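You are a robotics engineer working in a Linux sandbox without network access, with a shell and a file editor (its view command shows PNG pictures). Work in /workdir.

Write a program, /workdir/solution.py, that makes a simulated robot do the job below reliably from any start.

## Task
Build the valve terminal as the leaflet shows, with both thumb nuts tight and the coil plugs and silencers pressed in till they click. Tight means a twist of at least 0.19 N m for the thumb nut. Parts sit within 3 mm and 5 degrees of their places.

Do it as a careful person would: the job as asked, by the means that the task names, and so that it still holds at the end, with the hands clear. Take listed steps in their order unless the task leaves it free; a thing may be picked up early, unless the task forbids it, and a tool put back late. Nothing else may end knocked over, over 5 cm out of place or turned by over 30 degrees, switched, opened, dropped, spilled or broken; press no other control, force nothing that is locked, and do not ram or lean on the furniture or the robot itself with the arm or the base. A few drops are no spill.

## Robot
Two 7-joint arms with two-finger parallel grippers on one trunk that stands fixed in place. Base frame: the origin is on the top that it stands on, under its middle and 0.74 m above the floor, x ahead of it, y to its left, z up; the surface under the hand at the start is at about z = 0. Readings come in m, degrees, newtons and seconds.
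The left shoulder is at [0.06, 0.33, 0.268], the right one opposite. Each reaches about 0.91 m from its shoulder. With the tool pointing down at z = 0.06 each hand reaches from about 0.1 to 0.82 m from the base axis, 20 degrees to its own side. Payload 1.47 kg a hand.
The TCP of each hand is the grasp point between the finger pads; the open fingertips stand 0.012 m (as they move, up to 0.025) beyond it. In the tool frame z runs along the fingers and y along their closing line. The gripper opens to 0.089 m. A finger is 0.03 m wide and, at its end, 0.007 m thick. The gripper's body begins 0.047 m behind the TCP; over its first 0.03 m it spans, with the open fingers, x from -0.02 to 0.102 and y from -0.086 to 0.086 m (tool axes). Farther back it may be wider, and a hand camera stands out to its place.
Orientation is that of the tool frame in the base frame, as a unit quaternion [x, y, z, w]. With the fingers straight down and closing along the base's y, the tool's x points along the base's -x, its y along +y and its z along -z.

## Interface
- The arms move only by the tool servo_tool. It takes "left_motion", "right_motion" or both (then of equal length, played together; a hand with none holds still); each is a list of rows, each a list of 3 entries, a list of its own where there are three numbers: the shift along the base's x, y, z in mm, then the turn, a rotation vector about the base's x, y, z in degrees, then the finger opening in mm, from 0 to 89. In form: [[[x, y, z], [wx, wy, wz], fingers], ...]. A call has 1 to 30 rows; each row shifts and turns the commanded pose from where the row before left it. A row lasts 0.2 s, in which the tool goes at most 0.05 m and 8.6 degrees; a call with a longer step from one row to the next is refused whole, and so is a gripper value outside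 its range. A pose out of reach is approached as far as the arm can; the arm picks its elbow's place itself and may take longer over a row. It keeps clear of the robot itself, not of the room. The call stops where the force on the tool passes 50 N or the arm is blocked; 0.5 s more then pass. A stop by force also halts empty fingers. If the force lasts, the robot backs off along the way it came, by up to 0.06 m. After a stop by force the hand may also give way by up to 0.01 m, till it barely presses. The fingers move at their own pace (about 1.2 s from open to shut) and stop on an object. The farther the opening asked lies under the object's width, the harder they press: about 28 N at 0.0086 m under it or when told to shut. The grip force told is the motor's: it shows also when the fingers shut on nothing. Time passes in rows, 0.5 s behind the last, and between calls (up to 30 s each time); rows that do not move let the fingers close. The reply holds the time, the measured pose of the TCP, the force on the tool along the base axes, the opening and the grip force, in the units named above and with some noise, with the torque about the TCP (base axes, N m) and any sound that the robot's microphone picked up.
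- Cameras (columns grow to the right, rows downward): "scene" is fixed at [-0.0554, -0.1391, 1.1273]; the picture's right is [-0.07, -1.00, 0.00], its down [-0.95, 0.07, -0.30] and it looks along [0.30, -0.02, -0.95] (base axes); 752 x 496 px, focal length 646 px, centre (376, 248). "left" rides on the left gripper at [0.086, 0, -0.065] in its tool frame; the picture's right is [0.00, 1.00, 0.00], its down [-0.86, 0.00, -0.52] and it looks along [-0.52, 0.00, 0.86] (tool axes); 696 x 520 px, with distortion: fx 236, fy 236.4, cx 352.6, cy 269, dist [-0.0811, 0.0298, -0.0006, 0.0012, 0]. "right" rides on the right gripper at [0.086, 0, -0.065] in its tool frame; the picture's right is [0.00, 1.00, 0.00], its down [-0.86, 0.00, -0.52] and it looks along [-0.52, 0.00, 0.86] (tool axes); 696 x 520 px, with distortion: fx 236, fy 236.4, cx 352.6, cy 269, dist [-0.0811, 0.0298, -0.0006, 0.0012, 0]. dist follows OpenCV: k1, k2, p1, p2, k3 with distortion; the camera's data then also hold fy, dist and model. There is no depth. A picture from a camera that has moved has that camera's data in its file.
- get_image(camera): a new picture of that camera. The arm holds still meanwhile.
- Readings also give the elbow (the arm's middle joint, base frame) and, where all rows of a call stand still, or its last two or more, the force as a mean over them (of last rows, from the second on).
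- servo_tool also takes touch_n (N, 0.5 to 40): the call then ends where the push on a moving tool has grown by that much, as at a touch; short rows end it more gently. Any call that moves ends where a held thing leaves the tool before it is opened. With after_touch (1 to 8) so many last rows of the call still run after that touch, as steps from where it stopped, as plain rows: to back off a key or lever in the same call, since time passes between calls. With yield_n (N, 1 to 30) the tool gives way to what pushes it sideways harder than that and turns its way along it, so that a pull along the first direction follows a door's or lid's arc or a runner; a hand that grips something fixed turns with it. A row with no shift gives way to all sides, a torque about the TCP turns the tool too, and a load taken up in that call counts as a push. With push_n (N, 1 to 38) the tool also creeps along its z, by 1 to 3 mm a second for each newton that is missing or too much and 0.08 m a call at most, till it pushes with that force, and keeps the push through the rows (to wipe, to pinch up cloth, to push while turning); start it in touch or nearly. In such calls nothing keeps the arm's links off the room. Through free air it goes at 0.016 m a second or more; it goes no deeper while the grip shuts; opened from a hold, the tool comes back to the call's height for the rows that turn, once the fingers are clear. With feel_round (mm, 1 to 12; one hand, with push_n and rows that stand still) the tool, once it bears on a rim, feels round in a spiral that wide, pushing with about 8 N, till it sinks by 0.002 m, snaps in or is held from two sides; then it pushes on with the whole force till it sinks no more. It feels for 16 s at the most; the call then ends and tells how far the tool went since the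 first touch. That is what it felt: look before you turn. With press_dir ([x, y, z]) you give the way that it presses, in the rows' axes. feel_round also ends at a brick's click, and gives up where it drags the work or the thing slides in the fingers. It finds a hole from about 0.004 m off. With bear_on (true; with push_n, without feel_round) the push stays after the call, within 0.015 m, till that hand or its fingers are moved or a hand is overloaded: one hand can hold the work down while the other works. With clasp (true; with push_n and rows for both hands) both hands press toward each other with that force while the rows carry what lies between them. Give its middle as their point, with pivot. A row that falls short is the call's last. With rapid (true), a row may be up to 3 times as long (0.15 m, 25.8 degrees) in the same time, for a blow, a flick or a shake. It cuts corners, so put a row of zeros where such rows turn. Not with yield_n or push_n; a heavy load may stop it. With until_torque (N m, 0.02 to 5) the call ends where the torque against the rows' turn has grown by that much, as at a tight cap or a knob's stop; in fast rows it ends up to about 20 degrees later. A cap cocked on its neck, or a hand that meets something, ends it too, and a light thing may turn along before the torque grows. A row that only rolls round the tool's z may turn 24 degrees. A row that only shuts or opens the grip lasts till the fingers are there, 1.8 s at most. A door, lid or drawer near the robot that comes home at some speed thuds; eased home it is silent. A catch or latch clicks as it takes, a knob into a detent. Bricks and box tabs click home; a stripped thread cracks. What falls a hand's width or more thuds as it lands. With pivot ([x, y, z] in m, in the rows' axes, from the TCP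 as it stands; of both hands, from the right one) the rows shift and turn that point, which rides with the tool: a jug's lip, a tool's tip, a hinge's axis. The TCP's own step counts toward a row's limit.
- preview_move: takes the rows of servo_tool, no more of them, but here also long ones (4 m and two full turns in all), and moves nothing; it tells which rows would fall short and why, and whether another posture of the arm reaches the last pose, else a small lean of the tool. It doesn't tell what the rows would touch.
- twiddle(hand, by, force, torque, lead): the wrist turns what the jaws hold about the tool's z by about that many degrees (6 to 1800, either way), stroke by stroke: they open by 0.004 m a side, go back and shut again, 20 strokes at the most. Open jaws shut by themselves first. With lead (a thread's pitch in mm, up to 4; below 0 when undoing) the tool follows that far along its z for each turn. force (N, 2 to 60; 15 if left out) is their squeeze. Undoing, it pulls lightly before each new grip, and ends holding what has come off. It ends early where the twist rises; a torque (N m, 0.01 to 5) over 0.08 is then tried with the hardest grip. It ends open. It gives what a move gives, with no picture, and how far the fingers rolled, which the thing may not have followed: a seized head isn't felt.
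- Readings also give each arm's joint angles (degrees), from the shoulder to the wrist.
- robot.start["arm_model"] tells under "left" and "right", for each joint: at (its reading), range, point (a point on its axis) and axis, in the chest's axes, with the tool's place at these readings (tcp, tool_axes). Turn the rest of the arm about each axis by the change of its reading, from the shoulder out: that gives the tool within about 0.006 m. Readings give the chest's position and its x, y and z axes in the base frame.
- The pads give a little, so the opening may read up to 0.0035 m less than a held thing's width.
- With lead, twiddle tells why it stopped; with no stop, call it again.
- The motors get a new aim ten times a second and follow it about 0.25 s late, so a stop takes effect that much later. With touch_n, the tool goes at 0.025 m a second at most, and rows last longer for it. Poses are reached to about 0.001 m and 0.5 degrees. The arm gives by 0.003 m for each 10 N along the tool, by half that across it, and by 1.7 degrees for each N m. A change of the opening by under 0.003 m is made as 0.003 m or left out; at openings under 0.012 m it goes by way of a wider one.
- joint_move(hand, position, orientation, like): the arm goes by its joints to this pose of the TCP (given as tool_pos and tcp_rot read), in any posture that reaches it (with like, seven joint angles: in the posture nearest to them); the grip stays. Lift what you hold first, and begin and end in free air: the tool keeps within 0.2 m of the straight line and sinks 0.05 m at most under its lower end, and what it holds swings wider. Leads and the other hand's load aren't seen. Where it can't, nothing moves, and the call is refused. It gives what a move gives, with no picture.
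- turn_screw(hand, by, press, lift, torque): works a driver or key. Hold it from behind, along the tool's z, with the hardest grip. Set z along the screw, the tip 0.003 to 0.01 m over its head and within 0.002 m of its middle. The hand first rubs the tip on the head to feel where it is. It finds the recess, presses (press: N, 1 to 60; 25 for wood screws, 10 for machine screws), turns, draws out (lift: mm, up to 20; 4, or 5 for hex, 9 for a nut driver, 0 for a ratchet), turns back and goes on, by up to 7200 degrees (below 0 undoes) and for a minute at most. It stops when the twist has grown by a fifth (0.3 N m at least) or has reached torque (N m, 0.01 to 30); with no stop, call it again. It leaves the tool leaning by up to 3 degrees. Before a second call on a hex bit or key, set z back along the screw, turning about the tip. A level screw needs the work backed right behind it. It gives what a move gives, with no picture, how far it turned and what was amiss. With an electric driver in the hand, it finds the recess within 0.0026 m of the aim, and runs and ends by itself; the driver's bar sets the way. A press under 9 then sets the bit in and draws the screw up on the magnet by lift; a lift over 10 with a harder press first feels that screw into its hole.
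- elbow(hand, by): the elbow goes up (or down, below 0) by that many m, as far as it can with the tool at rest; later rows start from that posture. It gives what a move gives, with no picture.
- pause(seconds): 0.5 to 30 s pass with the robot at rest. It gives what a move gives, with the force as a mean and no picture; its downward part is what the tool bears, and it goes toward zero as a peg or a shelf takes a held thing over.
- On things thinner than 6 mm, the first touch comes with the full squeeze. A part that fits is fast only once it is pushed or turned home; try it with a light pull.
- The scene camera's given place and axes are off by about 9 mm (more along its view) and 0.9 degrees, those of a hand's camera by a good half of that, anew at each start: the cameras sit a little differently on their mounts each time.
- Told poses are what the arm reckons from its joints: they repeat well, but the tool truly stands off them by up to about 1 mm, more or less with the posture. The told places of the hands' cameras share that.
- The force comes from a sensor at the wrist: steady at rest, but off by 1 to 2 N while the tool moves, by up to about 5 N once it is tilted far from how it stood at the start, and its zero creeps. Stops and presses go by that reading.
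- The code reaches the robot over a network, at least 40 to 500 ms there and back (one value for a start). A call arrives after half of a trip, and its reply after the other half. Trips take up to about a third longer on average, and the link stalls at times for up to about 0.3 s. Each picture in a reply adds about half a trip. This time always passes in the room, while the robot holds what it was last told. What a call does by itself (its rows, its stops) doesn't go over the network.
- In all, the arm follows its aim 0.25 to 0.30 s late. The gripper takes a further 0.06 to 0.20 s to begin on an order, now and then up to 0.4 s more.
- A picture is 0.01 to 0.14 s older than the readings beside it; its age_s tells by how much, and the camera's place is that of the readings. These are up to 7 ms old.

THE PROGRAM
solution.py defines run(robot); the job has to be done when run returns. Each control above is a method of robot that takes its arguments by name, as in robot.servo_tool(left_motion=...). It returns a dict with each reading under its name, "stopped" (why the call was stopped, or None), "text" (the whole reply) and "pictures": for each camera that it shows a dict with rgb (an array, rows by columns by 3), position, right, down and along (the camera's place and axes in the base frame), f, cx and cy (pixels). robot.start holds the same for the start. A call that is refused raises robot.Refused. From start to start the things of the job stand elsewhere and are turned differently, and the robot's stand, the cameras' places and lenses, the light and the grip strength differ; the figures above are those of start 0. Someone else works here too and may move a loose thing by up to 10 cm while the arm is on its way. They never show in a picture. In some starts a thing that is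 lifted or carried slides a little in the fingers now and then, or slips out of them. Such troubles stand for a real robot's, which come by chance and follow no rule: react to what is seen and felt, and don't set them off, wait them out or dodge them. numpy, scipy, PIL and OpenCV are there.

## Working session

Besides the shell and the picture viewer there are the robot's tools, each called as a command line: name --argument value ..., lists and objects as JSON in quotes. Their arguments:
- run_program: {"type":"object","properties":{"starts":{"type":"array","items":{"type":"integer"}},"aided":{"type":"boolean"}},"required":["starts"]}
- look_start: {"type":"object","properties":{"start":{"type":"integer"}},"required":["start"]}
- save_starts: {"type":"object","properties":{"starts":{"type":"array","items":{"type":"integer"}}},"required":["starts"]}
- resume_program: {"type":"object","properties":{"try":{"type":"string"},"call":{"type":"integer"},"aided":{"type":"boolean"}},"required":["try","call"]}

Start 0 reads:
t: 0.0
left_tool_pos: [0.3174, -0.0468, 0.3817]
left_tcp_rot: [-0.001, 1.0, 0.0, 0.0]
left_ft_force: [0.0, 0.0, 0.0]
left_wrist_torque: [0.0, 0.0, 0.0]
left_grip_width: 0.0888
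left_finger_force: 0.0
left_joint angles: [49.6, -3.4, 5.9, 95.5, 0.3, 87.9, -124.5]
left_elbow: [0.078, 0.3, 0.5641]
right_tool_pos: [0.0684, -0.7304, 0.3547]
right_tcp_rot: [0.0, 1.0, 0.0, 0.0]
right_ft_force: [0.0, 0.0, 0.0]
right_wrist_torque: [0.0, 0.0, 0.0]
right_grip_width: 0.0888
right_finger_force: 0.1
right_joint angles: [-87.3, -14.9, -1.3, 111.7, -0.4, 83.2, 91.5]
right_elbow: [0.0579, -0.3049, 0.565]
chest position: [-0.0001, -0.0, 0.2679]
chest axes: [[1.0, 0.0004, 0.0], [-0.0004, 1.0, 0.0], [0.0, 0.0, 1.0]]
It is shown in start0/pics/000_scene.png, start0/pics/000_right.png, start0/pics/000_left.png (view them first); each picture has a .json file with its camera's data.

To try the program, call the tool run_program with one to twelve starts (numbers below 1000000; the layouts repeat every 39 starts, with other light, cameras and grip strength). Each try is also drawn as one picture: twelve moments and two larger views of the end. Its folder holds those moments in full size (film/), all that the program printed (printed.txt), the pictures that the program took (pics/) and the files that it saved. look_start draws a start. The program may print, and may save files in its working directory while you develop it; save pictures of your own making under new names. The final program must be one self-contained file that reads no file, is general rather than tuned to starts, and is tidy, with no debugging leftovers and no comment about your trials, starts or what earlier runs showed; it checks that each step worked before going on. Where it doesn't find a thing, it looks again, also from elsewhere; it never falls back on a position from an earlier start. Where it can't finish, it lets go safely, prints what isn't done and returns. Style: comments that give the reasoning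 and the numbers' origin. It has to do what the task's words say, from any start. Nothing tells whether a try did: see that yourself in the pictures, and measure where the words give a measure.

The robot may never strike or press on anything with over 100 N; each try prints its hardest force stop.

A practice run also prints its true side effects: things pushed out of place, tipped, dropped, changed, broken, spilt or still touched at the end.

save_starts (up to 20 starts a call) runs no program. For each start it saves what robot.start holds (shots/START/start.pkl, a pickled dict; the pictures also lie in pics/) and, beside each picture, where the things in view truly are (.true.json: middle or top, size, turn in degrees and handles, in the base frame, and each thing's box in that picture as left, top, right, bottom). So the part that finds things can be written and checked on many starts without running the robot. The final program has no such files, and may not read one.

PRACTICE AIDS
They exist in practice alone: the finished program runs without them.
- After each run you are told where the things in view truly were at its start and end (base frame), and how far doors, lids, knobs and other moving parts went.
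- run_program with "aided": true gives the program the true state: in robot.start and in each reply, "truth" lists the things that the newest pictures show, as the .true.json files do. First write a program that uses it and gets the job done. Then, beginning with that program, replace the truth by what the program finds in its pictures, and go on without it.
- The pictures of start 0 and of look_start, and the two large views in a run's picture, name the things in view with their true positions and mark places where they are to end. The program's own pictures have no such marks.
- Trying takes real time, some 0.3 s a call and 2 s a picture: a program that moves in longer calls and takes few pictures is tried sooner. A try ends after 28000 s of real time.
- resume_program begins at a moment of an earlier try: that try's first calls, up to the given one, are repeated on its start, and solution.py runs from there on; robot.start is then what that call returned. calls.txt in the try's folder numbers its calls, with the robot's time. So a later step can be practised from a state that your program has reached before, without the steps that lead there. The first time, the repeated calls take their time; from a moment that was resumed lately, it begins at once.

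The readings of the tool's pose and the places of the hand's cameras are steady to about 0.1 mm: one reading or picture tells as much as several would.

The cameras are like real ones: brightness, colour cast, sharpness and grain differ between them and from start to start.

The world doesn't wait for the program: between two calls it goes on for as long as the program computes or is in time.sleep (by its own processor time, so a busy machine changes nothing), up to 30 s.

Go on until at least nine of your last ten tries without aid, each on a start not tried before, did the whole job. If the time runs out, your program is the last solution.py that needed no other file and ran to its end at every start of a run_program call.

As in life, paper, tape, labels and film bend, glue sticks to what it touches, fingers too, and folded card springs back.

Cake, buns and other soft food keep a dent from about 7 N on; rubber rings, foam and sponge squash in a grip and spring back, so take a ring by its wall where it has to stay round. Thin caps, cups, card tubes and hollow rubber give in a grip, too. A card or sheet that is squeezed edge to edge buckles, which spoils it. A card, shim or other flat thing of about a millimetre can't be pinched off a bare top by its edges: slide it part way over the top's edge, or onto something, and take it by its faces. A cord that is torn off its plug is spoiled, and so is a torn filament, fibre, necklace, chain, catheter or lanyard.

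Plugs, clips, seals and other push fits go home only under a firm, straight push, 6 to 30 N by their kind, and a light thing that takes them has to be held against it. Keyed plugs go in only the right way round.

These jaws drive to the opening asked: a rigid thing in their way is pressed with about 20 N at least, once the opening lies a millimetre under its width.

```bash
cd /workdir; ls -laR . | head -50; cat start0/pics/*.json; nproc; free -g; python3 -c "import cv2, numpy, scipy, sys; print(cv2.__version__, numpy.__version__, scipy.__version__, sys.version)"
```

```text
.:
total 16
drwxr-xr-x  4 agent agent 4096 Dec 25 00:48 .
drwxr-xr-x 22 root  root  4096 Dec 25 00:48 ..
drwxr-xr-x  2 agent agent 4096 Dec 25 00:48 pics
drwxr-xr-x  3 agent agent 4096 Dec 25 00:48 start0

./pics:
total 8
drwxr-xr-x 2 agent agent 4096 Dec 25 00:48 .
drwxr-xr-x 4 agent agent 4096 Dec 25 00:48 ..

./start0:
total 12
drwxr-xr-x 3 agent agent 4096 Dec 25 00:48 .
drwxr-xr-x 4 agent agent 4096 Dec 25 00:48 ..
drwxr-xr-x 2 agent agent 4096 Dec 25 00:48 pics

./start0/pics:
total 1252
drwxr-xr-x 2 agent agent   4096 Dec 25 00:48 .
drwxr-xr-x 3 agent agent   4096 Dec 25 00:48 ..
-rw-r--r-- 1 agent agent    276 Jan  1  1970 000_left.json
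-rw-r--r-- 1 agent agent 388860 Jan  1  1970 000_left.png
-rw-r--r-- 1 agent agent    274 Jan  1  1970 000_right.json
-rw-r--r-- 1 agent agent 426853 Jan  1  1970 000_right.png
-rw-r--r-- 1 agent agent    200 Jan  1  1970 000_scene.json
-rw-r--r-- 1 agent agent 440593 Jan  1  1970 000_scene.png
{"position": [0.2308, -0.0475, 0.4468], "right": [-0.0015, 1.0, -0.0004], "down": [0.8549, 0.0014, 0.5188], "along": [0.5188, 0.0005, -0.8549], "f": 236.0, "cx": 352.6, "cy": 269.0, "fy": 236.4, "dist": [-0.0811, 0.0298, -0.0006, 0.0012, 0], "model": "radial", "age_s": 0.055}{"position": [-0.0175, -0.7299, 0.4193], "right": [0.0004, 1.0, -0.0009], "down": [0.8554, 0.0001, 0.518], "along": [0.518, -0.0009, -0.8554], "f": 236.0, "cx": 352.6, "cy": 269.0, "fy": 236.4, "dist": [-0.0811, 0.0298, -0.0006, 0.0012, 0], "model": "radial", "age_s": 0.03}{"position": [-0.0554, -0.1391, 1.1273], "right": [-0.0744, -0.9972, 0.0], "down": [-0.9512, 0.071, -0.3003], "along": [0.2994, -0.0223, -0.9539], "f": 646.5, "cx": 376.0, "cy": 248.0, "age_s": 0.072}2
               total        used        free      shared  buff/cache   available
Mem:               3           0           3           0           0           3
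Swap:              0           0           0
4.12.0 2.3.5 1.16.1 3.13.15 (main, Aug  5 2026, 12:25:43) [GCC 15.3.0]
```

View /workdir/start0/pics/000_scene.png

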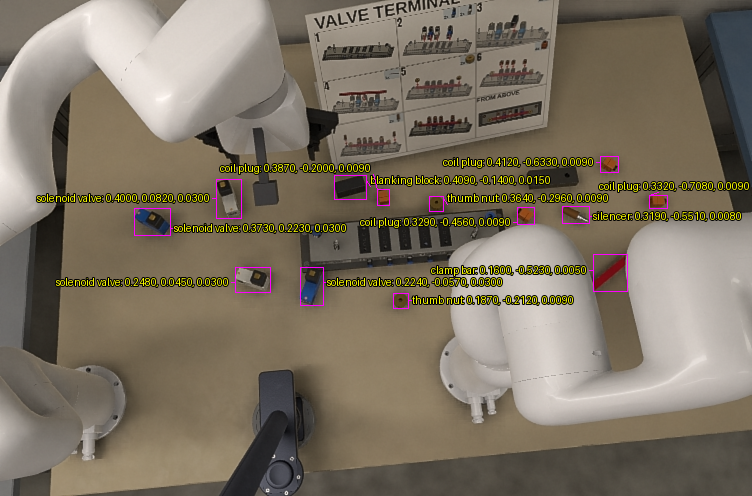

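View /workdir/start0/pics/000_left.png

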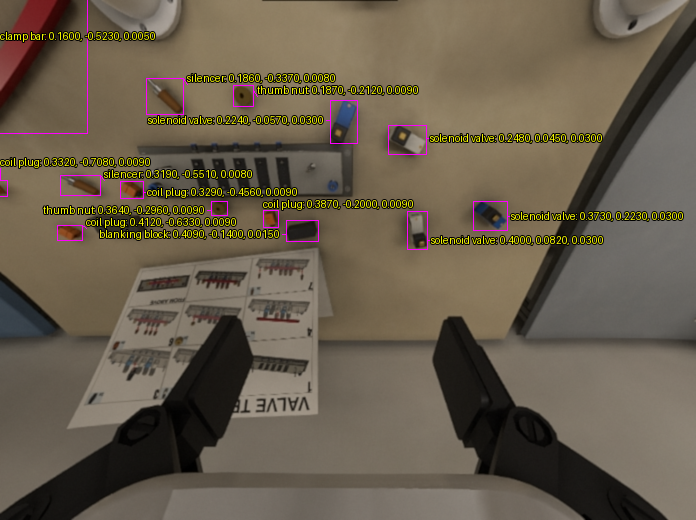

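View /workdir/start0/pics/000_right.png

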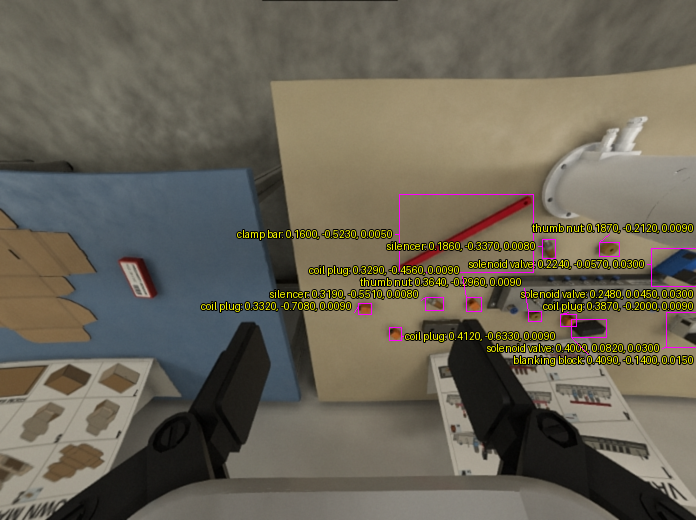

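save_starts --starts '[0,1,2,3,4,5,6,7,8,9,10,11,12,13,14,15,16,17,18,19]'

```text
shots/0: start.pkl, pics/000_scene.true.json, pics/000_right.true.json, pics/000_left.true.json
shots/1: start.pkl, pics/000_scene.true.json, pics/000_right.true.json, pics/000_left.true.json
shots/2: start.pkl, pics/000_scene.true.json, pics/000_right.true.json, pics/000_left.true.json
shots/3: start.pkl, pics/000_scene.true.json, pics/000_right.true.json, pics/000_left.true.json
shots/4: start.pkl, pics/000_scene.true.json, pics/000_right.true.json, pics/000_left.true.json
shots/5: start.pkl, pics/000_scene.true.json, pics/000_right.true.json, pics/000_left.true.json
shots/6: start.pkl, pics/000_scene.true.json, pics/000_right.true.json, pics/000_left.true.json
shots/7: start.pkl, pics/000_scene.true.json, pics/000_right.true.json, pics/000_left.true.json
shots/8: start.pkl, pics/000_scene.true.json, pics/000_right.true.json, pics/000_left.true.json
shots/9: start.pkl, pics/000_scene.true.json, pics/000_right.true.json, pics/000_left.true.json
shots/10: start.pkl, pics/000_scene.true.json, pics/000_right.true.json, pics/000_left.true.json
shots/11: start.pkl, pics/000_scene.true.json, pics/000_right.true.json, pics/000_left.true.json
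shots/12: start.pkl, pics/000_scene.true.json, pics/000_right.true.json, pics/000_left.true.json
shots/13: start.pkl, pics/000_scene.true.json, pics/000_right.true.json, pics/000_left.true.json
shots/14: start.pkl, pics/000_scene.true.json, pics/000_right.true.json, pics/000_left.true.json
shots/15: start.pkl, pics/000_scene.true.json, pics/000_right.true.json, pics/000_left.true.json
shots/16: start.pkl, pics/000_scene.true.json, pics/000_right.true.json, pics/000_left.true.json
shots/17: start.pkl, pics/000_scene.true.json, pics/000_right.true.json, pics/000_left.true.json
shots/18: start.pkl, pics/000_scene.true.json, pics/000_right.true.json, pics/000_left.true.json
shots/19: start.pkl, pics/000_scene.true.json, pics/000_right.true.json, pics/000_left.true.json
```

look_start --start 1

```text
t: 0.0
left_tool_pos: [0.3806, 0.094, 0.3791]
left_tcp_rot: [-0.003, 1.0, 0.0, -0.001]
left_ft_force: [0.0, 0.0, 0.0]
left_wrist_torque: [0.0, 0.0, 0.0]
left_grip_width: 0.0888
left_finger_force: 0.0
left_joint angles: [47.8, -14.9, -9.6, 107.3, -2.3, 87.4, -141.1]
left_elbow: [0.0489, 0.3549, 0.5641]
right_tool_pos: [0.352, -0.1724, 0.3538]
right_tcp_rot: [0.001, 1.0, 0.0, 0.0]
right_ft_force: [0.0, 0.0, 0.0]
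right_wrist_torque: [0.0, 0.0, 0.0]
right_grip_width: 0.0888
right_finger_force: 0.1
right_joint angles: [62.8, -32.0, -24.8, 122.4, -12.9, 87.2, -137.9]
right_elbow: [0.0269, -0.4419, 0.5419]
chest position: [0.0001, 0.0002, 0.268]
chest axes: [[1.0, 0.0, 0.0], [0.0, 1.0, 0.0], [0.0, 0.0, 1.0]]
pictures: runs/002_start1/pics/000_scene.png, runs/002_start1/pics/000_right.png, runs/002_start1/pics/000_left.png
```

```bash
cd /workdir; ls shots/0 shots/0/pics; cat shots/0/pics/000_scene.true.json; echo; cat shots/0/pics/000_left.true.json; python3 -c "
import pickle
d=pickle.load(open('shots/0/start.pkl','rb'))
for k,v in d.items():
    if k!='pictures': print(k,':',v)
print(d['pictures']['left'].keys())
"
```

```text
shots/0:
pics
start.pkl

shots/0/pics:
000_left.json
000_left.png
000_left.true.json
000_right.json
000_right.png
000_right.true.json
000_scene.json
000_scene.png
000_scene.true.json
{"time_s": 0.0, "things": [{"name": "solenoid valve", "centre": [0.4, 0.082, 0.03], "size": [0.022, 0.054, 0.059], "yaw": -77.0, "tilt": 0, "foot_top_z": [0.0, 0.059], "box": [216, 179, 241, 218]}, {"name": "solenoid valve", "centre": [0.224, -0.057, 0.03], "size": [0.022, 0.054, 0.059], "yaw": -113.0, "tilt": 0, "foot_top_z": [0.0, 0.059], "box": [300, 267, 323, 305]}, {"name": "solenoid valve", "centre": [0.248, 0.045, 0.03], "size": [0.022, 0.054, 0.059], "yaw": 156.0, "tilt": 0, "foot_top_z": [0.0, 0.059], "box": [235, 267, 270, 292]}, {"name": "solenoid valve", "centre": [0.373, 0.223, 0.03], "size": [0.022, 0.054, 0.059], "yaw": 147.0, "tilt": 0, "foot_top_z": [0.0, 0.059], "box": [134, 208, 170, 235]}, {"name": "blanking block", "centre": [0.409, -0.14, 0.015], "size": [0.022, 0.054, 0.03], "yaw": 11.0, "tilt": 0, "foot_top_z": [0.0, 0.03], "box": [334, 175, 366, 199]},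 {"name": "clamp bar", "centre": [0.16, -0.523, 0.005], "size": [0.266, 0.014, 0.01], "yaw": -57.0, "tilt": 0, "foot_top_z": [0.0, 0.01], "box": [593, 254, 627, 291]}, {"name": "thumb nut", "centre": [0.187, -0.212, 0.009], "size": [0.025, 0.025, 0.017], "yaw": 8.0, "tilt": 0, "foot_top_z": [0.0, 0.017], "box": [393, 293, 408, 308]}, {"name": "thumb nut", "centre": [0.364, -0.296, 0.009], "size": [0.025, 0.025, 0.017], "yaw": 127.0, "tilt": 0, "foot_top_z": [0.0, 0.017], "box": [429, 196, 443, 211]}, {"name": "silencer", "centre": [0.186, -0.337, 0.008], "size": [0.017, 0.017, 0.05], "yaw": 114.0, "tilt": 93, "foot_top_z": [-0.003, 0.019]}, {"name": "silencer", "centre": [0.319, -0.551, 0.008], "size": [0.017, 0.017, 0.05], "yaw": 54.0, "tilt": 93, "foot_top_z": [-0.002, 0.018], "box": [562, 206, 589, 223]}, {"name": "coil plug", "centre": [0.412, -0.633, 0.009], "size": [0.018, 0.018, 0.027], "yaw": -131.0, "tilt": 90, "foot_top_z": [0.0, 0.018], "box": [600, 156, 618, 172]}, {"name": "coil plug", "centre": [0.387, -0.2, 0.009], "size": [0.018, 0.018, 0.027], "yaw": 7.0, "tilt": 90, "foot_top_z": [0.0, 0.018], "box": [377, 189, 389, 205]}, {"name": "coil plug", "centre": [0.329, -0.456, 0.009], "size": [0.018, 0.018, 0.027], "yaw": 47.0, "tilt": 90, "foot_top_z": [0.0, 0.018], "box": [517, 207, 534, 224]}, {"name": "coil plug", "centre": [0.332, -0.708, 0.009], "size": [0.018, 0.018, 0.027], "yaw": -95.0, "tilt": 90, "foot_top_z": [0.0, 0.018], "box": [649, 195, 667, 208]}]}
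{"time_s": 0.0, "things": [{"name": "solenoid valve", "centre": [0.4, 0.082, 0.03], "size": [0.022, 0.054, 0.059], "yaw": -77.0, "tilt": 0, "foot_top_z": [0.0, 0.059], "box": [407, 211, 427, 249]}, {"name": "solenoid valve", "centre": [0.224, -0.057, 0.03], "size": [0.022, 0.054, 0.059], "yaw": -113.0, "tilt": 0, "foot_top_z": [0.0, 0.059], "box": [330, 100, 357, 143]}, {"name": "solenoid valve", "centre": [0.248, 0.045, 0.03], "size": [0.022, 0.054, 0.059], "yaw": 156.0, "tilt": 0, "foot_top_z": [0.0, 0.059], "box": [388, 125, 426, 154]}, {"name": "solenoid valve", "centre": [0.373, 0.223, 0.03], "size": [0.022, 0.054, 0.059], "yaw": 147.0, "tilt": 0, "foot_top_z": [0.0, 0.059], "box": [473, 201, 507, 230]}, {"name": "blanking block", "centre": [0.409, -0.14, 0.015], "size": [0.022, 0.054, 0.03], "yaw": 11.0, "tilt": 0, "foot_top_z": [0.0, 0.03], "box": [286, 220, 318, 241]}, {"name": "clamp bar", "centre": [0.16, -0.523, 0.005], "size": [0.266, 0.014, 0.01], "yaw": -57.0, "tilt": 0, "foot_top_z": [0.0, 0.01], "box": [-88, -60, 87, 133]}, {"name": "thumb nut", "centre": [0.187, -0.212, 0.009], "size": [0.025, 0.025, 0.017], "yaw": 8.0, "tilt": 0, "foot_top_z": [0.0, 0.017], "box": [233, 85, 253, 106]}, {"name": "thumb nut", "centre": [0.364, -0.296, 0.009], "size": [0.025, 0.025, 0.017], "yaw": 127.0, "tilt": 0, "foot_top_z": [0.0, 0.017], "box": [211, 201, 227, 215]}, {"name": "silencer", "centre": [0.186, -0.337, 0.008], "size": [0.017, 0.017, 0.05], "yaw": 114.0, "tilt": 93, "foot_top_z": [-0.003, 0.019], "box": [146, 78, 183, 114]}, {"name": "silencer", "centre": [0.319, -0.551, 0.008], "size": [0.017, 0.017, 0.05], "yaw": 54.0, "tilt": 93, "foot_top_z": [-0.002, 0.018], "box": [60, 175, 100, 195]}, {"name": "coil plug", "centre": [0.412, -0.633, 0.009], "size": [0.018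, 0.018, 0.027], "yaw": -131.0, "tilt": 90, "foot_top_z": [0.0, 0.018], "box": [57, 225, 82, 240]}, {"name": "coil plug", "centre": [0.387, -0.2, 0.009], "size": [0.018, 0.018, 0.027], "yaw": 7.0, "tilt": 90, "foot_top_z": [0.0, 0.018], "box": [263, 210, 278, 227]}, {"name": "coil plug", "centre": [0.329, -0.456, 0.009], "size": [0.018, 0.018, 0.027], "yaw": 47.0, "tilt": 90, "foot_top_z": [0.0, 0.018], "box": [120, 181, 143, 198]}, {"name": "coil plug", "centre": [0.332, -0.708, 0.009], "size": [0.018, 0.018, 0.027], "yaw": -95.0, "tilt": 90, "foot_top_z": [0.0, 0.018], "box": [-27, 180, 7, 196]}]}stopped : None
text : t: 0.0
left_tool_pos: [0.3174, -0.0468, 0.3817]
left_tcp_rot: [-0.001, 1.0, 0.0, 0.0]
left_ft_force: [0.0, 0.0, 0.0]
left_wrist_torque: [0.0, 0.0, 0.0]
left_grip_width: 0.0888
left_finger_force: 0.0
left_joint angles: [49.6, -3.4, 5.9, 95.5, 0.3, 87.9, -124.5]
left_elbow: [0.078, 0.3, 0.5641]
right_tool_pos: [0.0684, -0.7304, 0.3547]
right_tcp_rot: [0.0, 1.0, 0.0, 0.0]
right_ft_force: [0.0, 0.0, 0.0]
right_wrist_torque: [0.0, 0.0, 0.0]
right_grip_width: 0.0888
right_finger_force: 0.1
right_joint angles: [-87.3, -14.9, -1.3, 111.7, -0.4, 83.2, 91.5]
right_elbow: [0.0579, -0.3049, 0.565]
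chest position: [-0.0001, -0.0, 0.2679]
chest axes: [[1.0, 0.0004, 0.0], [-0.0004, 1.0, 0.0], [0.0, 0.0, 1.0]]
t : 0.0
left_tool_pos : [0.3174, -0.0468, 0.3817]
left_tcp_rot : [-0.001, 1.0, 0.0, 0.0]
left_ft_force : [0.0, 0.0, 0.0]
left_wrist_torque : [0.0, 0.0, 0.0]
left_grip_width : 0.0888
left_finger_force : 0.0
left_joint angles : [49.6, -3.4, 5.9, 95.5, 0.3, 87.9, -124.5]
left_elbow : [0.078, 0.3, 0.5641]
right_tool_pos : [0.0684, -0.7304, 0.3547]
right_tcp_rot : [0.0, 1.0, 0.0, 0.0]
right_ft_force : [0.0, 0.0, 0.0]
right_wrist_torque : [0.0, 0.0, 0.0]
right_grip_width : 0.0888
right_finger_force : 0.1
right_joint angles : [-87.3, -14.9, -1.3, 111.7, -0.4, 83.2, 91.5]
right_elbow : [0.0579, -0.3049, 0.565]
chest position : [-0.0001, -0.0, 0.2679]
chest axes : [[1.0, 0.0004, 0.0], [-0.0004, 1.0, 0.0], [0.0, 0.0, 1.0]]
arm_model : {'left': {'at': [49.57, -3.39, 5.87, 95.46, 0.33, 87.88, -124.51], 'range': [[-175.0, 175.0], [-116.0, 118.0], [-175.0, 175.0], [-3.0, 181.0], [-175.0, 175.0], [-95.0, 178.0], [-175.0, 175.0]], 'point': [[0.06, 0.33, 0.0], [0.06, 0.33, 0.0], [0.0488, 0.3432, 0.2925], [0.0785, 0.3, 0.2956], [0.274, 0.0157, 0.3606], [0.274, 0.0157, 0.3606], [0.3172, -0.0469, 0.2637]], 'axis': [[0.0, 0.0, -1.0], [0.7612, 0.6485, 0.0], [0.0384, -0.0451, -0.9982], [0.8234, 0.5675, 0.0061], [-0.5673, 0.8227, 0.0363], [0.8233, 0.5676, 0.0003], [-0.0006, 0.0003, 1.0]], 'slides': [False, False, False, False, False, False, False], 'tcp': [0.3173, -0.047, 0.1139], 'tool_axes': [[-1.0, -0.0012, -0.0006], [-0.0012, 1.0, -0.0003], [0.0006, -0.0003, -1.0]]}, 'right': {'at': [-87.27, -14.94, -1.33, 111.69, -0.37, 83.22, 91.52], 'range': [[-175.0, 175.0], [-116.0, 118.0], [-175.0, 175.0], [-3.0, 181.0], [-175.0, 175.0], [-95.0, 178.0], [-175.0, 175.0]], 'point': [[0.06, -0.33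, 0.0], [0.06, -0.33, 0.0], [0.0564, -0.2545, 0.2831], [0.0576, -0.3052, 0.2967], [0.0662, -0.6544, 0.3334], [0.0662, -0.6544, 0.3334], [0.0682, -0.7304, 0.2364]], 'axis': [[0.0, 0.0, 1.0], [0.9989, 0.0477, 0.0], [-0.0123, 0.2576, 0.9662], [0.9997, 0.0253, 0.006], [0.0258, -0.9927, -0.1176], [0.9997, 0.026, -0.0004], [-0.0003, -0.0005, -1.0]], 'slides': [False, False, False, False, False, False, False], 'tcp': [0.0681, -0.7305, 0.0866], 'tool_axes': [[-1.0, 0.0005, 0.0003], [0.0005, 1.0, -0.0005], [-0.0003, -0.0005, -1.0]]}}
dict_keys(['position', 'right', 'down', 'along', 'f', 'cx', 'cy', 'fy', 'dist', 'model', 'age_s', 'rgb'])
```

View /workdir/runs/002_start1/pics/000_scene.png

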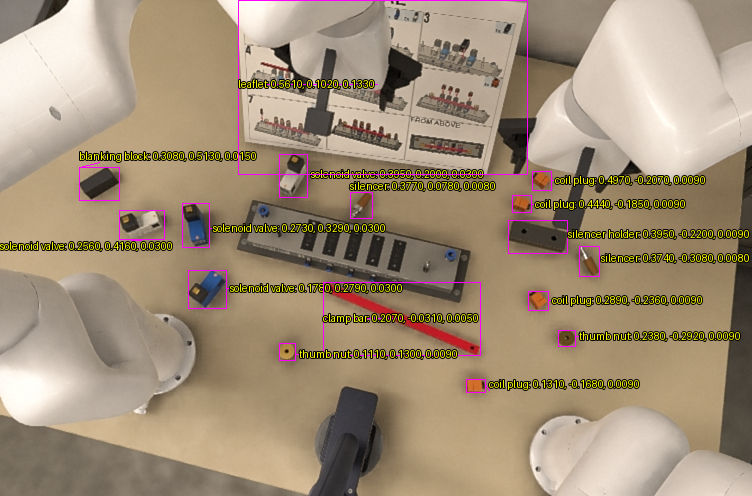

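```bash
cd /workdir; mkdir -p v; cat > mont.py <<'E'
import pickle, numpy as np, cv2, sys
def mont(ims, cols):
    h=max(i.shape[0] for i in ims); w=max(i.shape[1] for i in ims)
    rows=(len(ims)+cols-1)//cols
    M=np.zeros((rows*h,cols*w,3),np.uint8)
    for k,i in enumerate(ims):
        M[k//cols*h:k//cols*h+i.shape[0],k%cols*w:k%cols*w+i.shape[1]]=i
    return M
if __name__=='__main__':
  for g in range(5):
    ims=[]
    for s in range(g*4,g*4+4):
        d=pickle.load(open(f'shots/{s}/start.pkl','rb'))
        im=d['pictures']['scene']['rgb'][:,:,::-1].copy()
        cv2.putText(im,str(s),(10,30),0,1,(0,255,255),2)
        ims.append(im)
    cv2.imwrite(f'v/m{g}.png',mont(ims,2))
E
python3 mont.py
python3 - <<'E'
import json,glob,collections
for s in range(20):
    T={}
    for c in ['scene','left','right']:
        for t in json.load(open(f'/workdir/shots/{s}/pics/000_{c}.true.json'))['things']:
            T[(t['name'],tuple(t['centre']))]=t
    print(s, dict(collections.Counter(k[0] for k in T)))
    if s<3:
        for t in T.values(): print('   ',{k:v for k,v in t.items() if k!='box'})
E
```

```text
0 {'solenoid valve': 4, 'blanking block': 1, 'clamp bar': 1, 'thumb nut': 2, 'silencer': 2, 'coil plug': 4}
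    {'name': 'solenoid valve', 'centre': [0.4, 0.082, 0.03], 'size': [0.022, 0.054, 0.059], 'yaw': -77.0, 'tilt': 0, 'foot_top_z': [0.0, 0.059]}
    {'name': 'solenoid valve', 'centre': [0.224, -0.057, 0.03], 'size': [0.022, 0.054, 0.059], 'yaw': -113.0, 'tilt': 0, 'foot_top_z': [0.0, 0.059]}
    {'name': 'solenoid valve', 'centre': [0.248, 0.045, 0.03], 'size': [0.022, 0.054, 0.059], 'yaw': 156.0, 'tilt': 0, 'foot_top_z': [0.0, 0.059]}
    {'name': 'solenoid valve', 'centre': [0.373, 0.223, 0.03], 'size': [0.022, 0.054, 0.059], 'yaw': 147.0, 'tilt': 0, 'foot_top_z': [0.0, 0.059]}
    {'name': 'blanking block', 'centre': [0.409, -0.14, 0.015], 'size': [0.022, 0.054, 0.03], 'yaw': 11.0, 'tilt': 0, 'foot_top_z': [0.0, 0.03]}
    {'name': 'clamp bar', 'centre': [0.16, -0.523, 0.005], 'size': [0.266, 0.014, 0.01], 'yaw': -57.0, 'tilt': 0, 'foot_top_z': [0.0, 0.01]}
    {'name': 'thumb nut', 'centre': [0.187, -0.212, 0.009], 'size': [0.025, 0.025, 0.017], 'yaw': 8.0, 'tilt': 0, 'foot_top_z': [0.0, 0.017]}
    {'name': 'thumb nut', 'centre': [0.364, -0.296, 0.009], 'size': [0.025, 0.025, 0.017], 'yaw': 127.0, 'tilt': 0, 'foot_top_z': [0.0, 0.017]}
    {'name': 'silencer', 'centre': [0.186, -0.337, 0.008], 'size': [0.017, 0.017, 0.05], 'yaw': 114.0, 'tilt': 93, 'foot_top_z': [-0.003, 0.019]}
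    {'name': 'silencer', 'centre': [0.319, -0.551, 0.008], 'size': [0.017, 0.017, 0.05], 'yaw': 54.0, 'tilt': 93, 'foot_top_z': [-0.002, 0.018]}
    {'name': 'coil plug', 'centre': [0.412, -0.633, 0.009], 'size': [0.018, 0.018, 0.027], 'yaw': -131.0, 'tilt': 90, 'foot_top_z': [0.0, 0.018]}
    {'name': 'coil plug', 'centre': [0.387, -0.2, 0.009], 'size': [0.018, 0.018, 0.027], 'yaw': 7.0, 'tilt': 90, 'foot_top_z': [0.0, 0.018]}
    {'name': 'coil plug', 'centre': [0.329, -0.456, 0.009], 'size': [0.018, 0.018, 0.027], 'yaw': 47.0, 'tilt': 90, 'foot_top_z': [0.0, 0.018]}
    {'name': 'coil plug', 'centre': [0.332, -0.708, 0.009], 'size': [0.018, 0.018, 0.027], 'yaw': -95.0, 'tilt': 90, 'foot_top_z': [0.0, 0.018]}
1 {'solenoid valve': 4, 'blanking block': 1, 'clamp bar': 1, 'thumb nut': 2, 'silencer': 2, 'coil plug': 4, 'leaflet': 1, 'silencer holder': 1}
    {'name': 'solenoid valve', 'centre': [0.395, 0.2, 0.03], 'size': [0.022, 0.054, 0.059], 'yaw': -103.0, 'tilt': 0, 'foot_top_z': [0.0, 0.059]}
    {'name': 'solenoid valve', 'centre': [0.178, 0.279, 0.03], 'size': [0.022, 0.054, 0.059], 'yaw': 70.0, 'tilt': 0, 'foot_top_z': [0.0, 0.059]}
    {'name': 'solenoid valve', 'centre': [0.256, 0.416, 0.03], 'size': [0.022, 0.054, 0.059], 'yaw': 37.0, 'tilt': 0, 'foot_top_z': [0.0, 0.059]}
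    {'name': 'solenoid valve', 'centre': [0.273, 0.329, 0.03], 'size': [0.022, 0.054, 0.059], 'yaw': -62.0, 'tilt': 0, 'foot_top_z': [0.0, 0.059]}
    {'name': 'blanking block', 'centre': [0.308, 0.513, 0.015], 'size': [0.022, 0.054, 0.03], 'yaw': 49.0, 'tilt': 0, 'foot_top_z': [0.0, 0.03]}
    {'name': 'clamp bar', 'centre': [0.207, -0.031, 0.005], 'size': [0.266, 0.014, 0.01], 'yaw': 81.0, 'tilt': 0, 'foot_top_z': [0.0, 0.01]}
    {'name': 'thumb nut', 'centre': [0.238, -0.292, 0.009], 'size': [0.025, 0.025, 0.017], 'yaw': 82.0, 'tilt': 0, 'foot_top_z': [0.0, 0.017]}
    {'name': 'thumb nut', 'centre': [0.111, 0.13, 0.009], 'size': [0.025, 0.025, 0.017], 'yaw': 84.0, 'tilt': 0, 'foot_top_z': [0.0, 0.017]}
    {'name': 'silencer', 'centre': [0.377, 0.078, 0.008], 'size': [0.017, 0.017, 0.05], 'yaw': 55.0, 'tilt': 93, 'foot_top_z': [-0.003, 0.019]}
    {'name': 'silencer', 'centre': [0.374, -0.308, 0.008], 'size': [0.017, 0.017, 0.05], 'yaw': -142.0, 'tilt': 93, 'foot_top_z': [-0.002, 0.018]}
    {'name': 'coil plug', 'centre': [0.444, -0.185, 0.009], 'size': [0.018, 0.018, 0.027], 'yaw': -97.0, 'tilt': 90, 'foot_top_z': [0.0, 0.018]}
    {'name': 'coil plug', 'centre': [0.497, -0.207, 0.009], 'size': [0.018, 0.018, 0.027], 'yaw': 65.0, 'tilt': 90, 'foot_top_z': [0.0, 0.018]}
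    {'name': 'coil plug', 'centre': [0.289, -0.236, 0.009], 'size': [0.018, 0.018, 0.027], 'yaw': 48.0, 'tilt': 90, 'foot_top_z': [0.0, 0.018]}
    {'name': 'coil plug', 'centre': [0.131, -0.168, 0.009], 'size': [0.018, 0.018, 0.027], 'yaw': -73.0, 'tilt': 90, 'foot_top_z': [0.0, 0.018]}
    {'name': 'leaflet', 'centre': [0.561, 0.102, 0.133], 'size': [0.42, 0.193, 0.265], 'yaw': -84.0, 'tilt': 0, 'foot_top_z': [0.0, 0.265]}
    {'name': 'silencer holder', 'centre': [0.395, -0.22, 0.009], 'size': [0.09, 0.032, 0.018], 'yaw': -90.0, 'tilt': 0, 'foot_top_z': [0.0, 0.018]}
2 {'solenoid valve': 4, 'blanking block': 1, 'clamp bar': 1, 'thumb nut': 2, 'silencer': 2, 'coil plug': 4, 'leaflet': 1, 'silencer holder': 1}
    {'name': 'solenoid valve', 'centre': [0.256, 0.549, 0.03], 'size': [0.022, 0.054, 0.059], 'yaw': 166.0, 'tilt': 0, 'foot_top_z': [0.0, 0.059]}
    {'name': 'solenoid valve', 'centre': [0.23, 0.259, 0.03], 'size': [0.022, 0.054, 0.059], 'yaw': -152.0, 'tilt': 0, 'foot_top_z': [0.0, 0.059]}
    {'name': 'solenoid valve', 'centre': [0.336, 0.418, 0.03], 'size': [0.022, 0.054, 0.059], 'yaw': -169.0, 'tilt': 0, 'foot_top_z': [0.0, 0.059]}
    {'name': 'solenoid valve', 'centre': [0.374, 0.152, 0.03], 'size': [0.022, 0.054, 0.059], 'yaw': 118.0, 'tilt': 0, 'foot_top_z': [0.0, 0.059]}
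    {'name': 'blanking block', 'centre': [0.398, 0.445, 0.015], 'size': [0.022, 0.054, 0.03], 'yaw': -15.0, 'tilt': 0, 'foot_top_z': [0.0, 0.03]}
    {'name': 'clamp bar', 'centre': [0.228, 0.06, 0.005], 'size': [0.266, 0.014, 0.01], 'yaw': -95.0, 'tilt': 0, 'foot_top_z': [0.0, 0.01]}
    {'name': 'thumb nut', 'centre': [0.334, -0.217, 0.009], 'size': [0.025, 0.025, 0.017], 'yaw': -83.0, 'tilt': 0, 'foot_top_z': [0.0, 0.017]}
    {'name': 'thumb nut', 'centre': [0.169, -0.023, 0.009], 'size': [0.025, 0.025, 0.017], 'yaw': 47.0, 'tilt': 0, 'foot_top_z': [0.0, 0.017]}
    {'name': 'silencer', 'centre': [0.136, -0.08, 0.008], 'size': [0.017, 0.017, 0.05], 'yaw': 139.0, 'tilt': 93, 'foot_top_z': [-0.003, 0.019]}
    {'name': 'silencer', 'centre': [0.178, -0.22, 0.008], 'size': [0.017, 0.017, 0.05], 'yaw': 54.0, 'tilt': 93, 'foot_top_z': [-0.002, 0.018]}
    {'name': 'coil plug', 'centre': [0.171, 0.15, 0.009], 'size': [0.018, 0.018, 0.027], 'yaw': -20.0, 'tilt': 90, 'foot_top_z': [0.0, 0.018]}
    {'name': 'coil plug', 'centre': [0.273, -0.213, 0.009], 'size': [0.018, 0.018, 0.027], 'yaw': -163.0, 'tilt': 90, 'foot_top_z': [0.0, 0.018]}
    {'name': 'coil plug', 'centre': [0.274, -0.154, 0.009], 'size': [0.018, 0.018, 0.027], 'yaw': 110.0, 'tilt': 90, 'foot_top_z': [0.0, 0.018]}
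    {'name': 'coil plug', 'centre': [0.381, -0.09, 0.009], 'size': [0.018, 0.018, 0.027], 'yaw': -110.0, 'tilt': 90, 'foot_top_z': [0.0, 0.018]}
    {'name': 'leaflet', 'centre': [0.559, 0.151, 0.133], 'size': [0.42, 0.193, 0.265], 'yaw': -95.0, 'tilt': 0, 'foot_top_z': [0.0, 0.265]}
    {'name': 'silencer holder', 'centre': [0.395, -0.22, 0.009], 'size': [0.09, 0.032, 0.018], 'yaw': -90.0, 'tilt': 0, 'foot_top_z': [0.0, 0.018]}
3 {'solenoid valve': 4, 'blanking block': 1, 'clamp bar': 1, 'thumb nut': 2, 'silencer': 2, 'coil plug': 4, 'leaflet': 1, 'silencer holder': 1}
4 {'solenoid valve': 4, 'blanking block': 1, 'clamp bar': 1, 'thumb nut': 2, 'silencer': 2, 'coil plug': 4, 'leaflet': 1, 'silencer holder': 1}
5 {'solenoid valve': 4, 'blanking block': 1, 'clamp bar': 1, 'thumb nut': 1, 'silencer': 2, 'coil plug': 4, 'leaflet': 1}
6 {'solenoid valve': 4, 'blanking block': 1, 'clamp bar': 1, 'thumb nut': 2, 'silencer': 2, 'coil plug': 4, 'leaflet': 1, 'silencer holder': 1}
7 {'solenoid valve': 3, 'blanking block': 1, 'clamp bar': 1, 'thumb nut': 2, 'silencer': 2, 'coil plug': 4, 'silencer holder': 1, 'leaflet': 1}
8 {'solenoid valve': 4, 'blanking block': 1, 'clamp bar': 1, 'thumb nut': 2, 'silencer': 2, 'coil plug': 4, 'leaflet': 1, 'silencer holder': 1}
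9 {'solenoid valve': 4, 'blanking block': 1, 'clamp bar': 1, 'thumb nut': 2, 'silencer': 2, 'coil plug': 4, 'leaflet': 1, 'silencer holder': 1}
10 {'solenoid valve': 4, 'blanking block': 1, 'clamp bar': 1, 'thumb nut': 2, 'silencer': 2, 'coil plug': 4, 'leaflet': 1, 'silencer holder': 1}
11 {'solenoid valve': 4, 'blanking block': 1, 'clamp bar': 1, 'thumb nut': 2, 'silencer': 2, 'coil plug': 4, 'leaflet': 1, 'silencer holder': 1}
12 {'solenoid valve': 4, 'blanking block': 1, 'clamp bar': 1, 'thumb nut': 2, 'silencer': 2, 'coil plug': 4, 'leaflet': 1, 'silencer holder': 1}
13 {'solenoid valve': 4, 'blanking block': 1, 'clamp bar': 1, 'thumb nut': 2, 'silencer': 2, 'coil plug': 4, 'leaflet': 1, 'silencer holder': 1}
14 {'solenoid valve': 4, 'blanking block': 1, 'clamp bar': 1, 'thumb nut': 2, 'silencer': 2, 'coil plug': 4, 'silencer holder': 1, 'leaflet': 1}
15 {'solenoid valve': 4, 'blanking block': 1, 'clamp bar': 1, 'thumb nut': 2, 'silencer': 2, 'coil plug': 4, 'leaflet': 1, 'silencer holder': 1}
16 {'solenoid valve': 4, 'blanking block': 1, 'clamp bar': 1, 'thumb nut': 2, 'silencer': 2, 'coil plug': 4, 'leaflet': 1, 'silencer holder': 1}
17 {'solenoid valve': 4, 'blanking block': 1, 'clamp bar': 1, 'thumb nut': 2, 'silencer': 2, 'coil plug': 4, 'silencer holder': 1, 'leaflet': 1}
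18 {'solenoid valve': 4, 'blanking block': 1, 'clamp bar': 1, 'thumb nut': 2, 'silencer': 2, 'coil plug': 4, 'silencer holder': 1, 'leaflet': 1}
19 {'solenoid valve': 4, 'blanking block': 1, 'clamp bar': 1, 'thumb nut': 2, 'silencer': 2, 'coil plug': 4, 'silencer holder': 1, 'leaflet': 1}
```

View /workdir/v/m0.png

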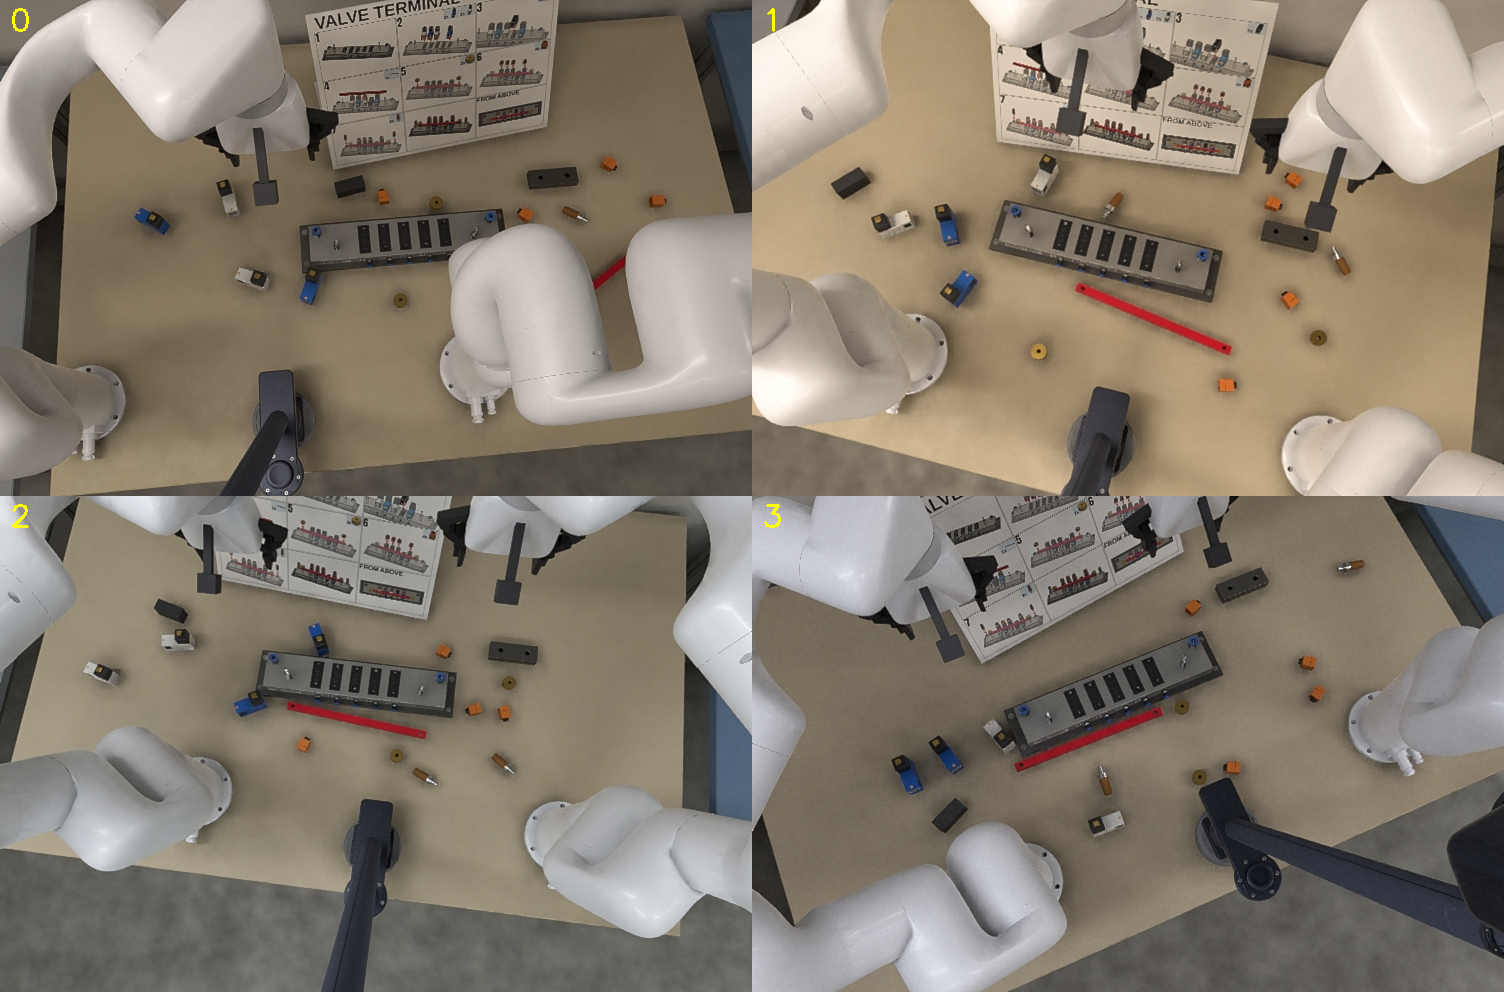

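View /workdir/v/m1.png

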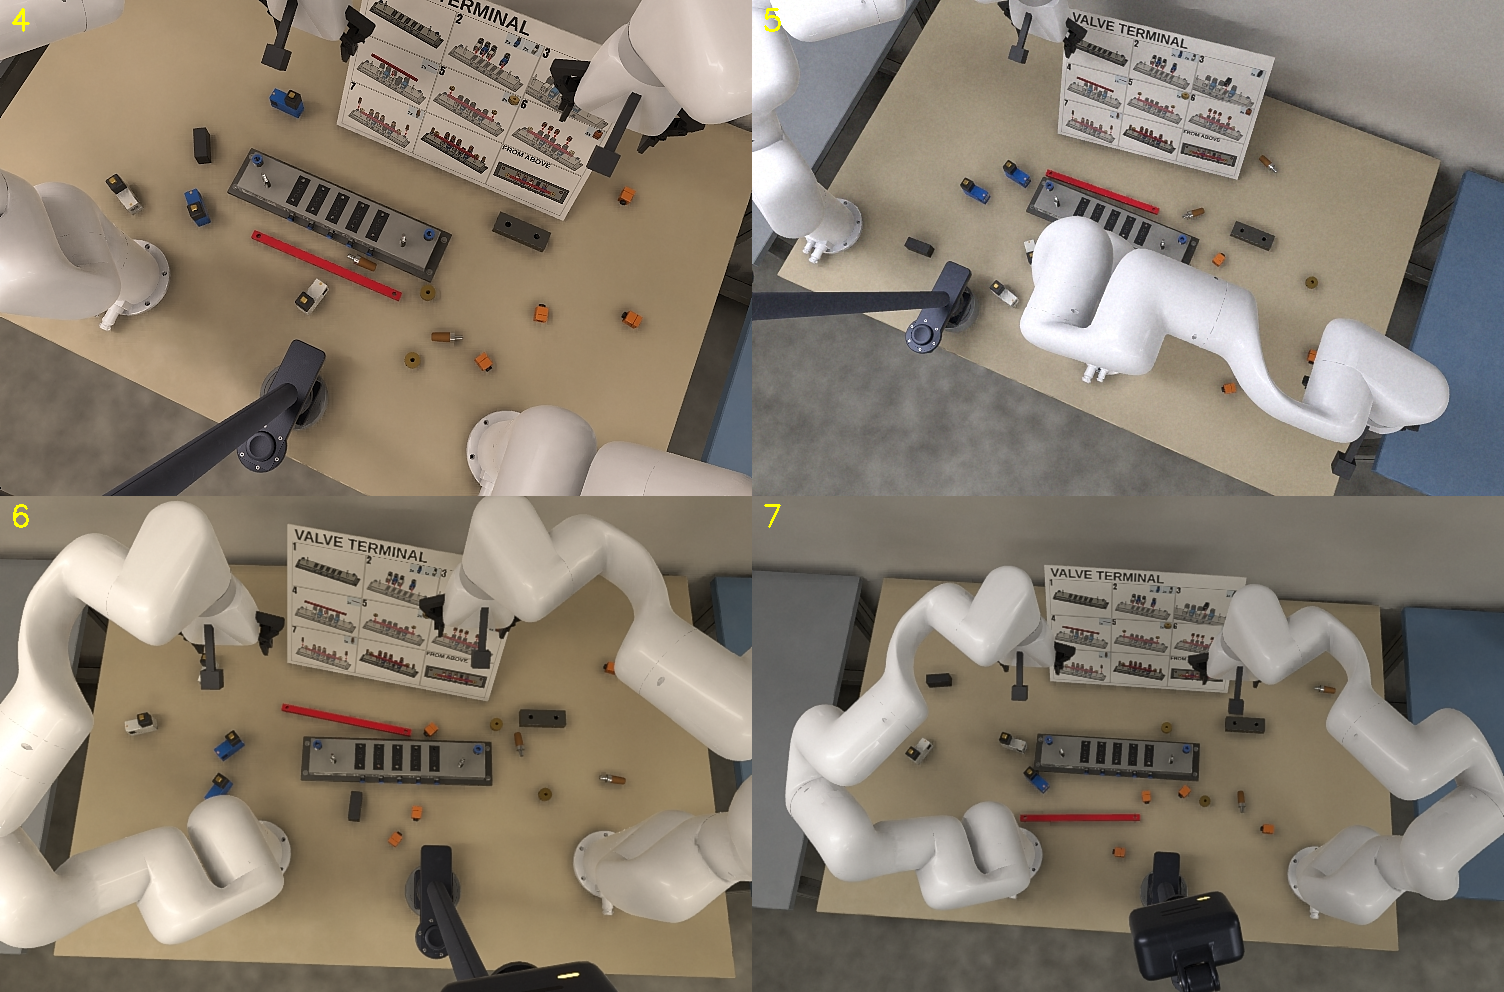

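```bash
cd /workdir; mkdir -p dev; cat > dev/xlib.py <<'E'
import numpy as np, cv2, pickle, os
from scipy.spatial.transform import Rotation as Rot
def rz(a): return Rot.from_euler('z',a,degrees=True).as_matrix()
def ry(a): return Rot.from_euler('y',a,degrees=True).as_matrix()
def rx(a): return Rot.from_euler('x',a,degrees=True).as_matrix()
DOWN=np.diag([-1.,1,-1])
CAM=np.array([0.086,0,-0.065])
class X:
    def __init__(s,robot):
        s.r=robot; s.last=dict(robot.start); s.n=0
        s.cmd={h:s.meas(h) for h in('left','right')}
        s.g={h:min(89,s.last[h+'_grip_width']*1000+0.2) for h in('left','right')}
    def meas(s,h):
        return np.array(s.last[h+'_tool_pos']),Rot.from_quat(s.last[h+'_tcp_rot']).as_matrix()
    def upd(s,r):
        for k,v in r.items():
            s.last[k]=v
        return r
    def go(s,h,p=None,R=None,g=None,step=0.04,astep=8,extra=0,verbose=True,**kw):
        p0,R0=s.meas(h)
        p=p0 if p is None else np.array(p,float); R=R0 if R is None else R
        if g is not None: s.g[h]=g
        w=Rot.from_matrix(R@R0.T).as_rotvec(degrees=True)
        n=max(1,int(np.ceil(max(np.linalg.norm(p-p0)/step,np.linalg.norm(w)/astep))))
        rows=[[list((p-p0)/n*1000),list(w/n),s.g[h]] for i in range(n)]+[[[0,0,0],[0,0,0],s.g[h]]]*extra
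        while rows:
            r=s.upd(s.r.servo_tool(**{h+'_motion':rows[:30]},**kw)); rows=rows[30:]
            if r['stopped']: break
        p1,R1=s.meas(h)
        if verbose: print(h,'go',p.round(4),'err mm',((p1-p)*1000).round(1),'deg',round(np.degrees(Rot.from_matrix(R1@R.T).magnitude()),1),'F',r[h+'_ft_force'],'w',r[h+'_grip_width'],r['stopped'],'J',r[h+'_joint angles'],'pics',list(r.get('pictures',{})))
        return r
    def pic(s,c,name=None):
        r=s.upd(s.r.get_image(camera=c)); P=r['pictures'][c]
        name=name or f'x{s.n:03d}_{c}'; s.n+=1
        pickle.dump(dict(P=P,truth=r.get('truth'),state={k:v for k,v in s.last.items() if k not in('pictures','truth','text')}),open(name+'.pkl','wb'))
        return P
    def camgo(s,h,c,R,**kw):
        return s.go(h,np.array(c)-R@CAM,R,**kw)
E
cat dev/xlib.py > solution.py; cat >> solution.py <<'E'
def run(robot):
    x=X(robot)
    print(robot.start.keys())
    # leaflet of start 1
    c=np.array([0.561,0.102,0.133]); Y=rz(6)
    n=Y@np.array([-np.cos(np.radians(20)),0,np.sin(np.radians(20))]); up=Y@np.array([np.sin(np.radians(20)),0,np.cos(np.radians(20))]); lf=Y@np.array([0,1,0.])
    f=c+Y@np.array([-0.048,0,0])
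    x.go('right',[0.3,-0.4,0.35])
    R=Y@ry(-39)@DOWN
    r=x.camgo('left',f+n*0.25,R); print(r['text'])
    x.pic('left'); x.pic('scene')
    for v in (0.07,0.0,-0.06):
        for u in (0.13,0,-0.13):
            x.camgo('left',f+n*0.15+up*v+lf*u,R)
            x.pic('left')
E
```

```text
(no output)
```

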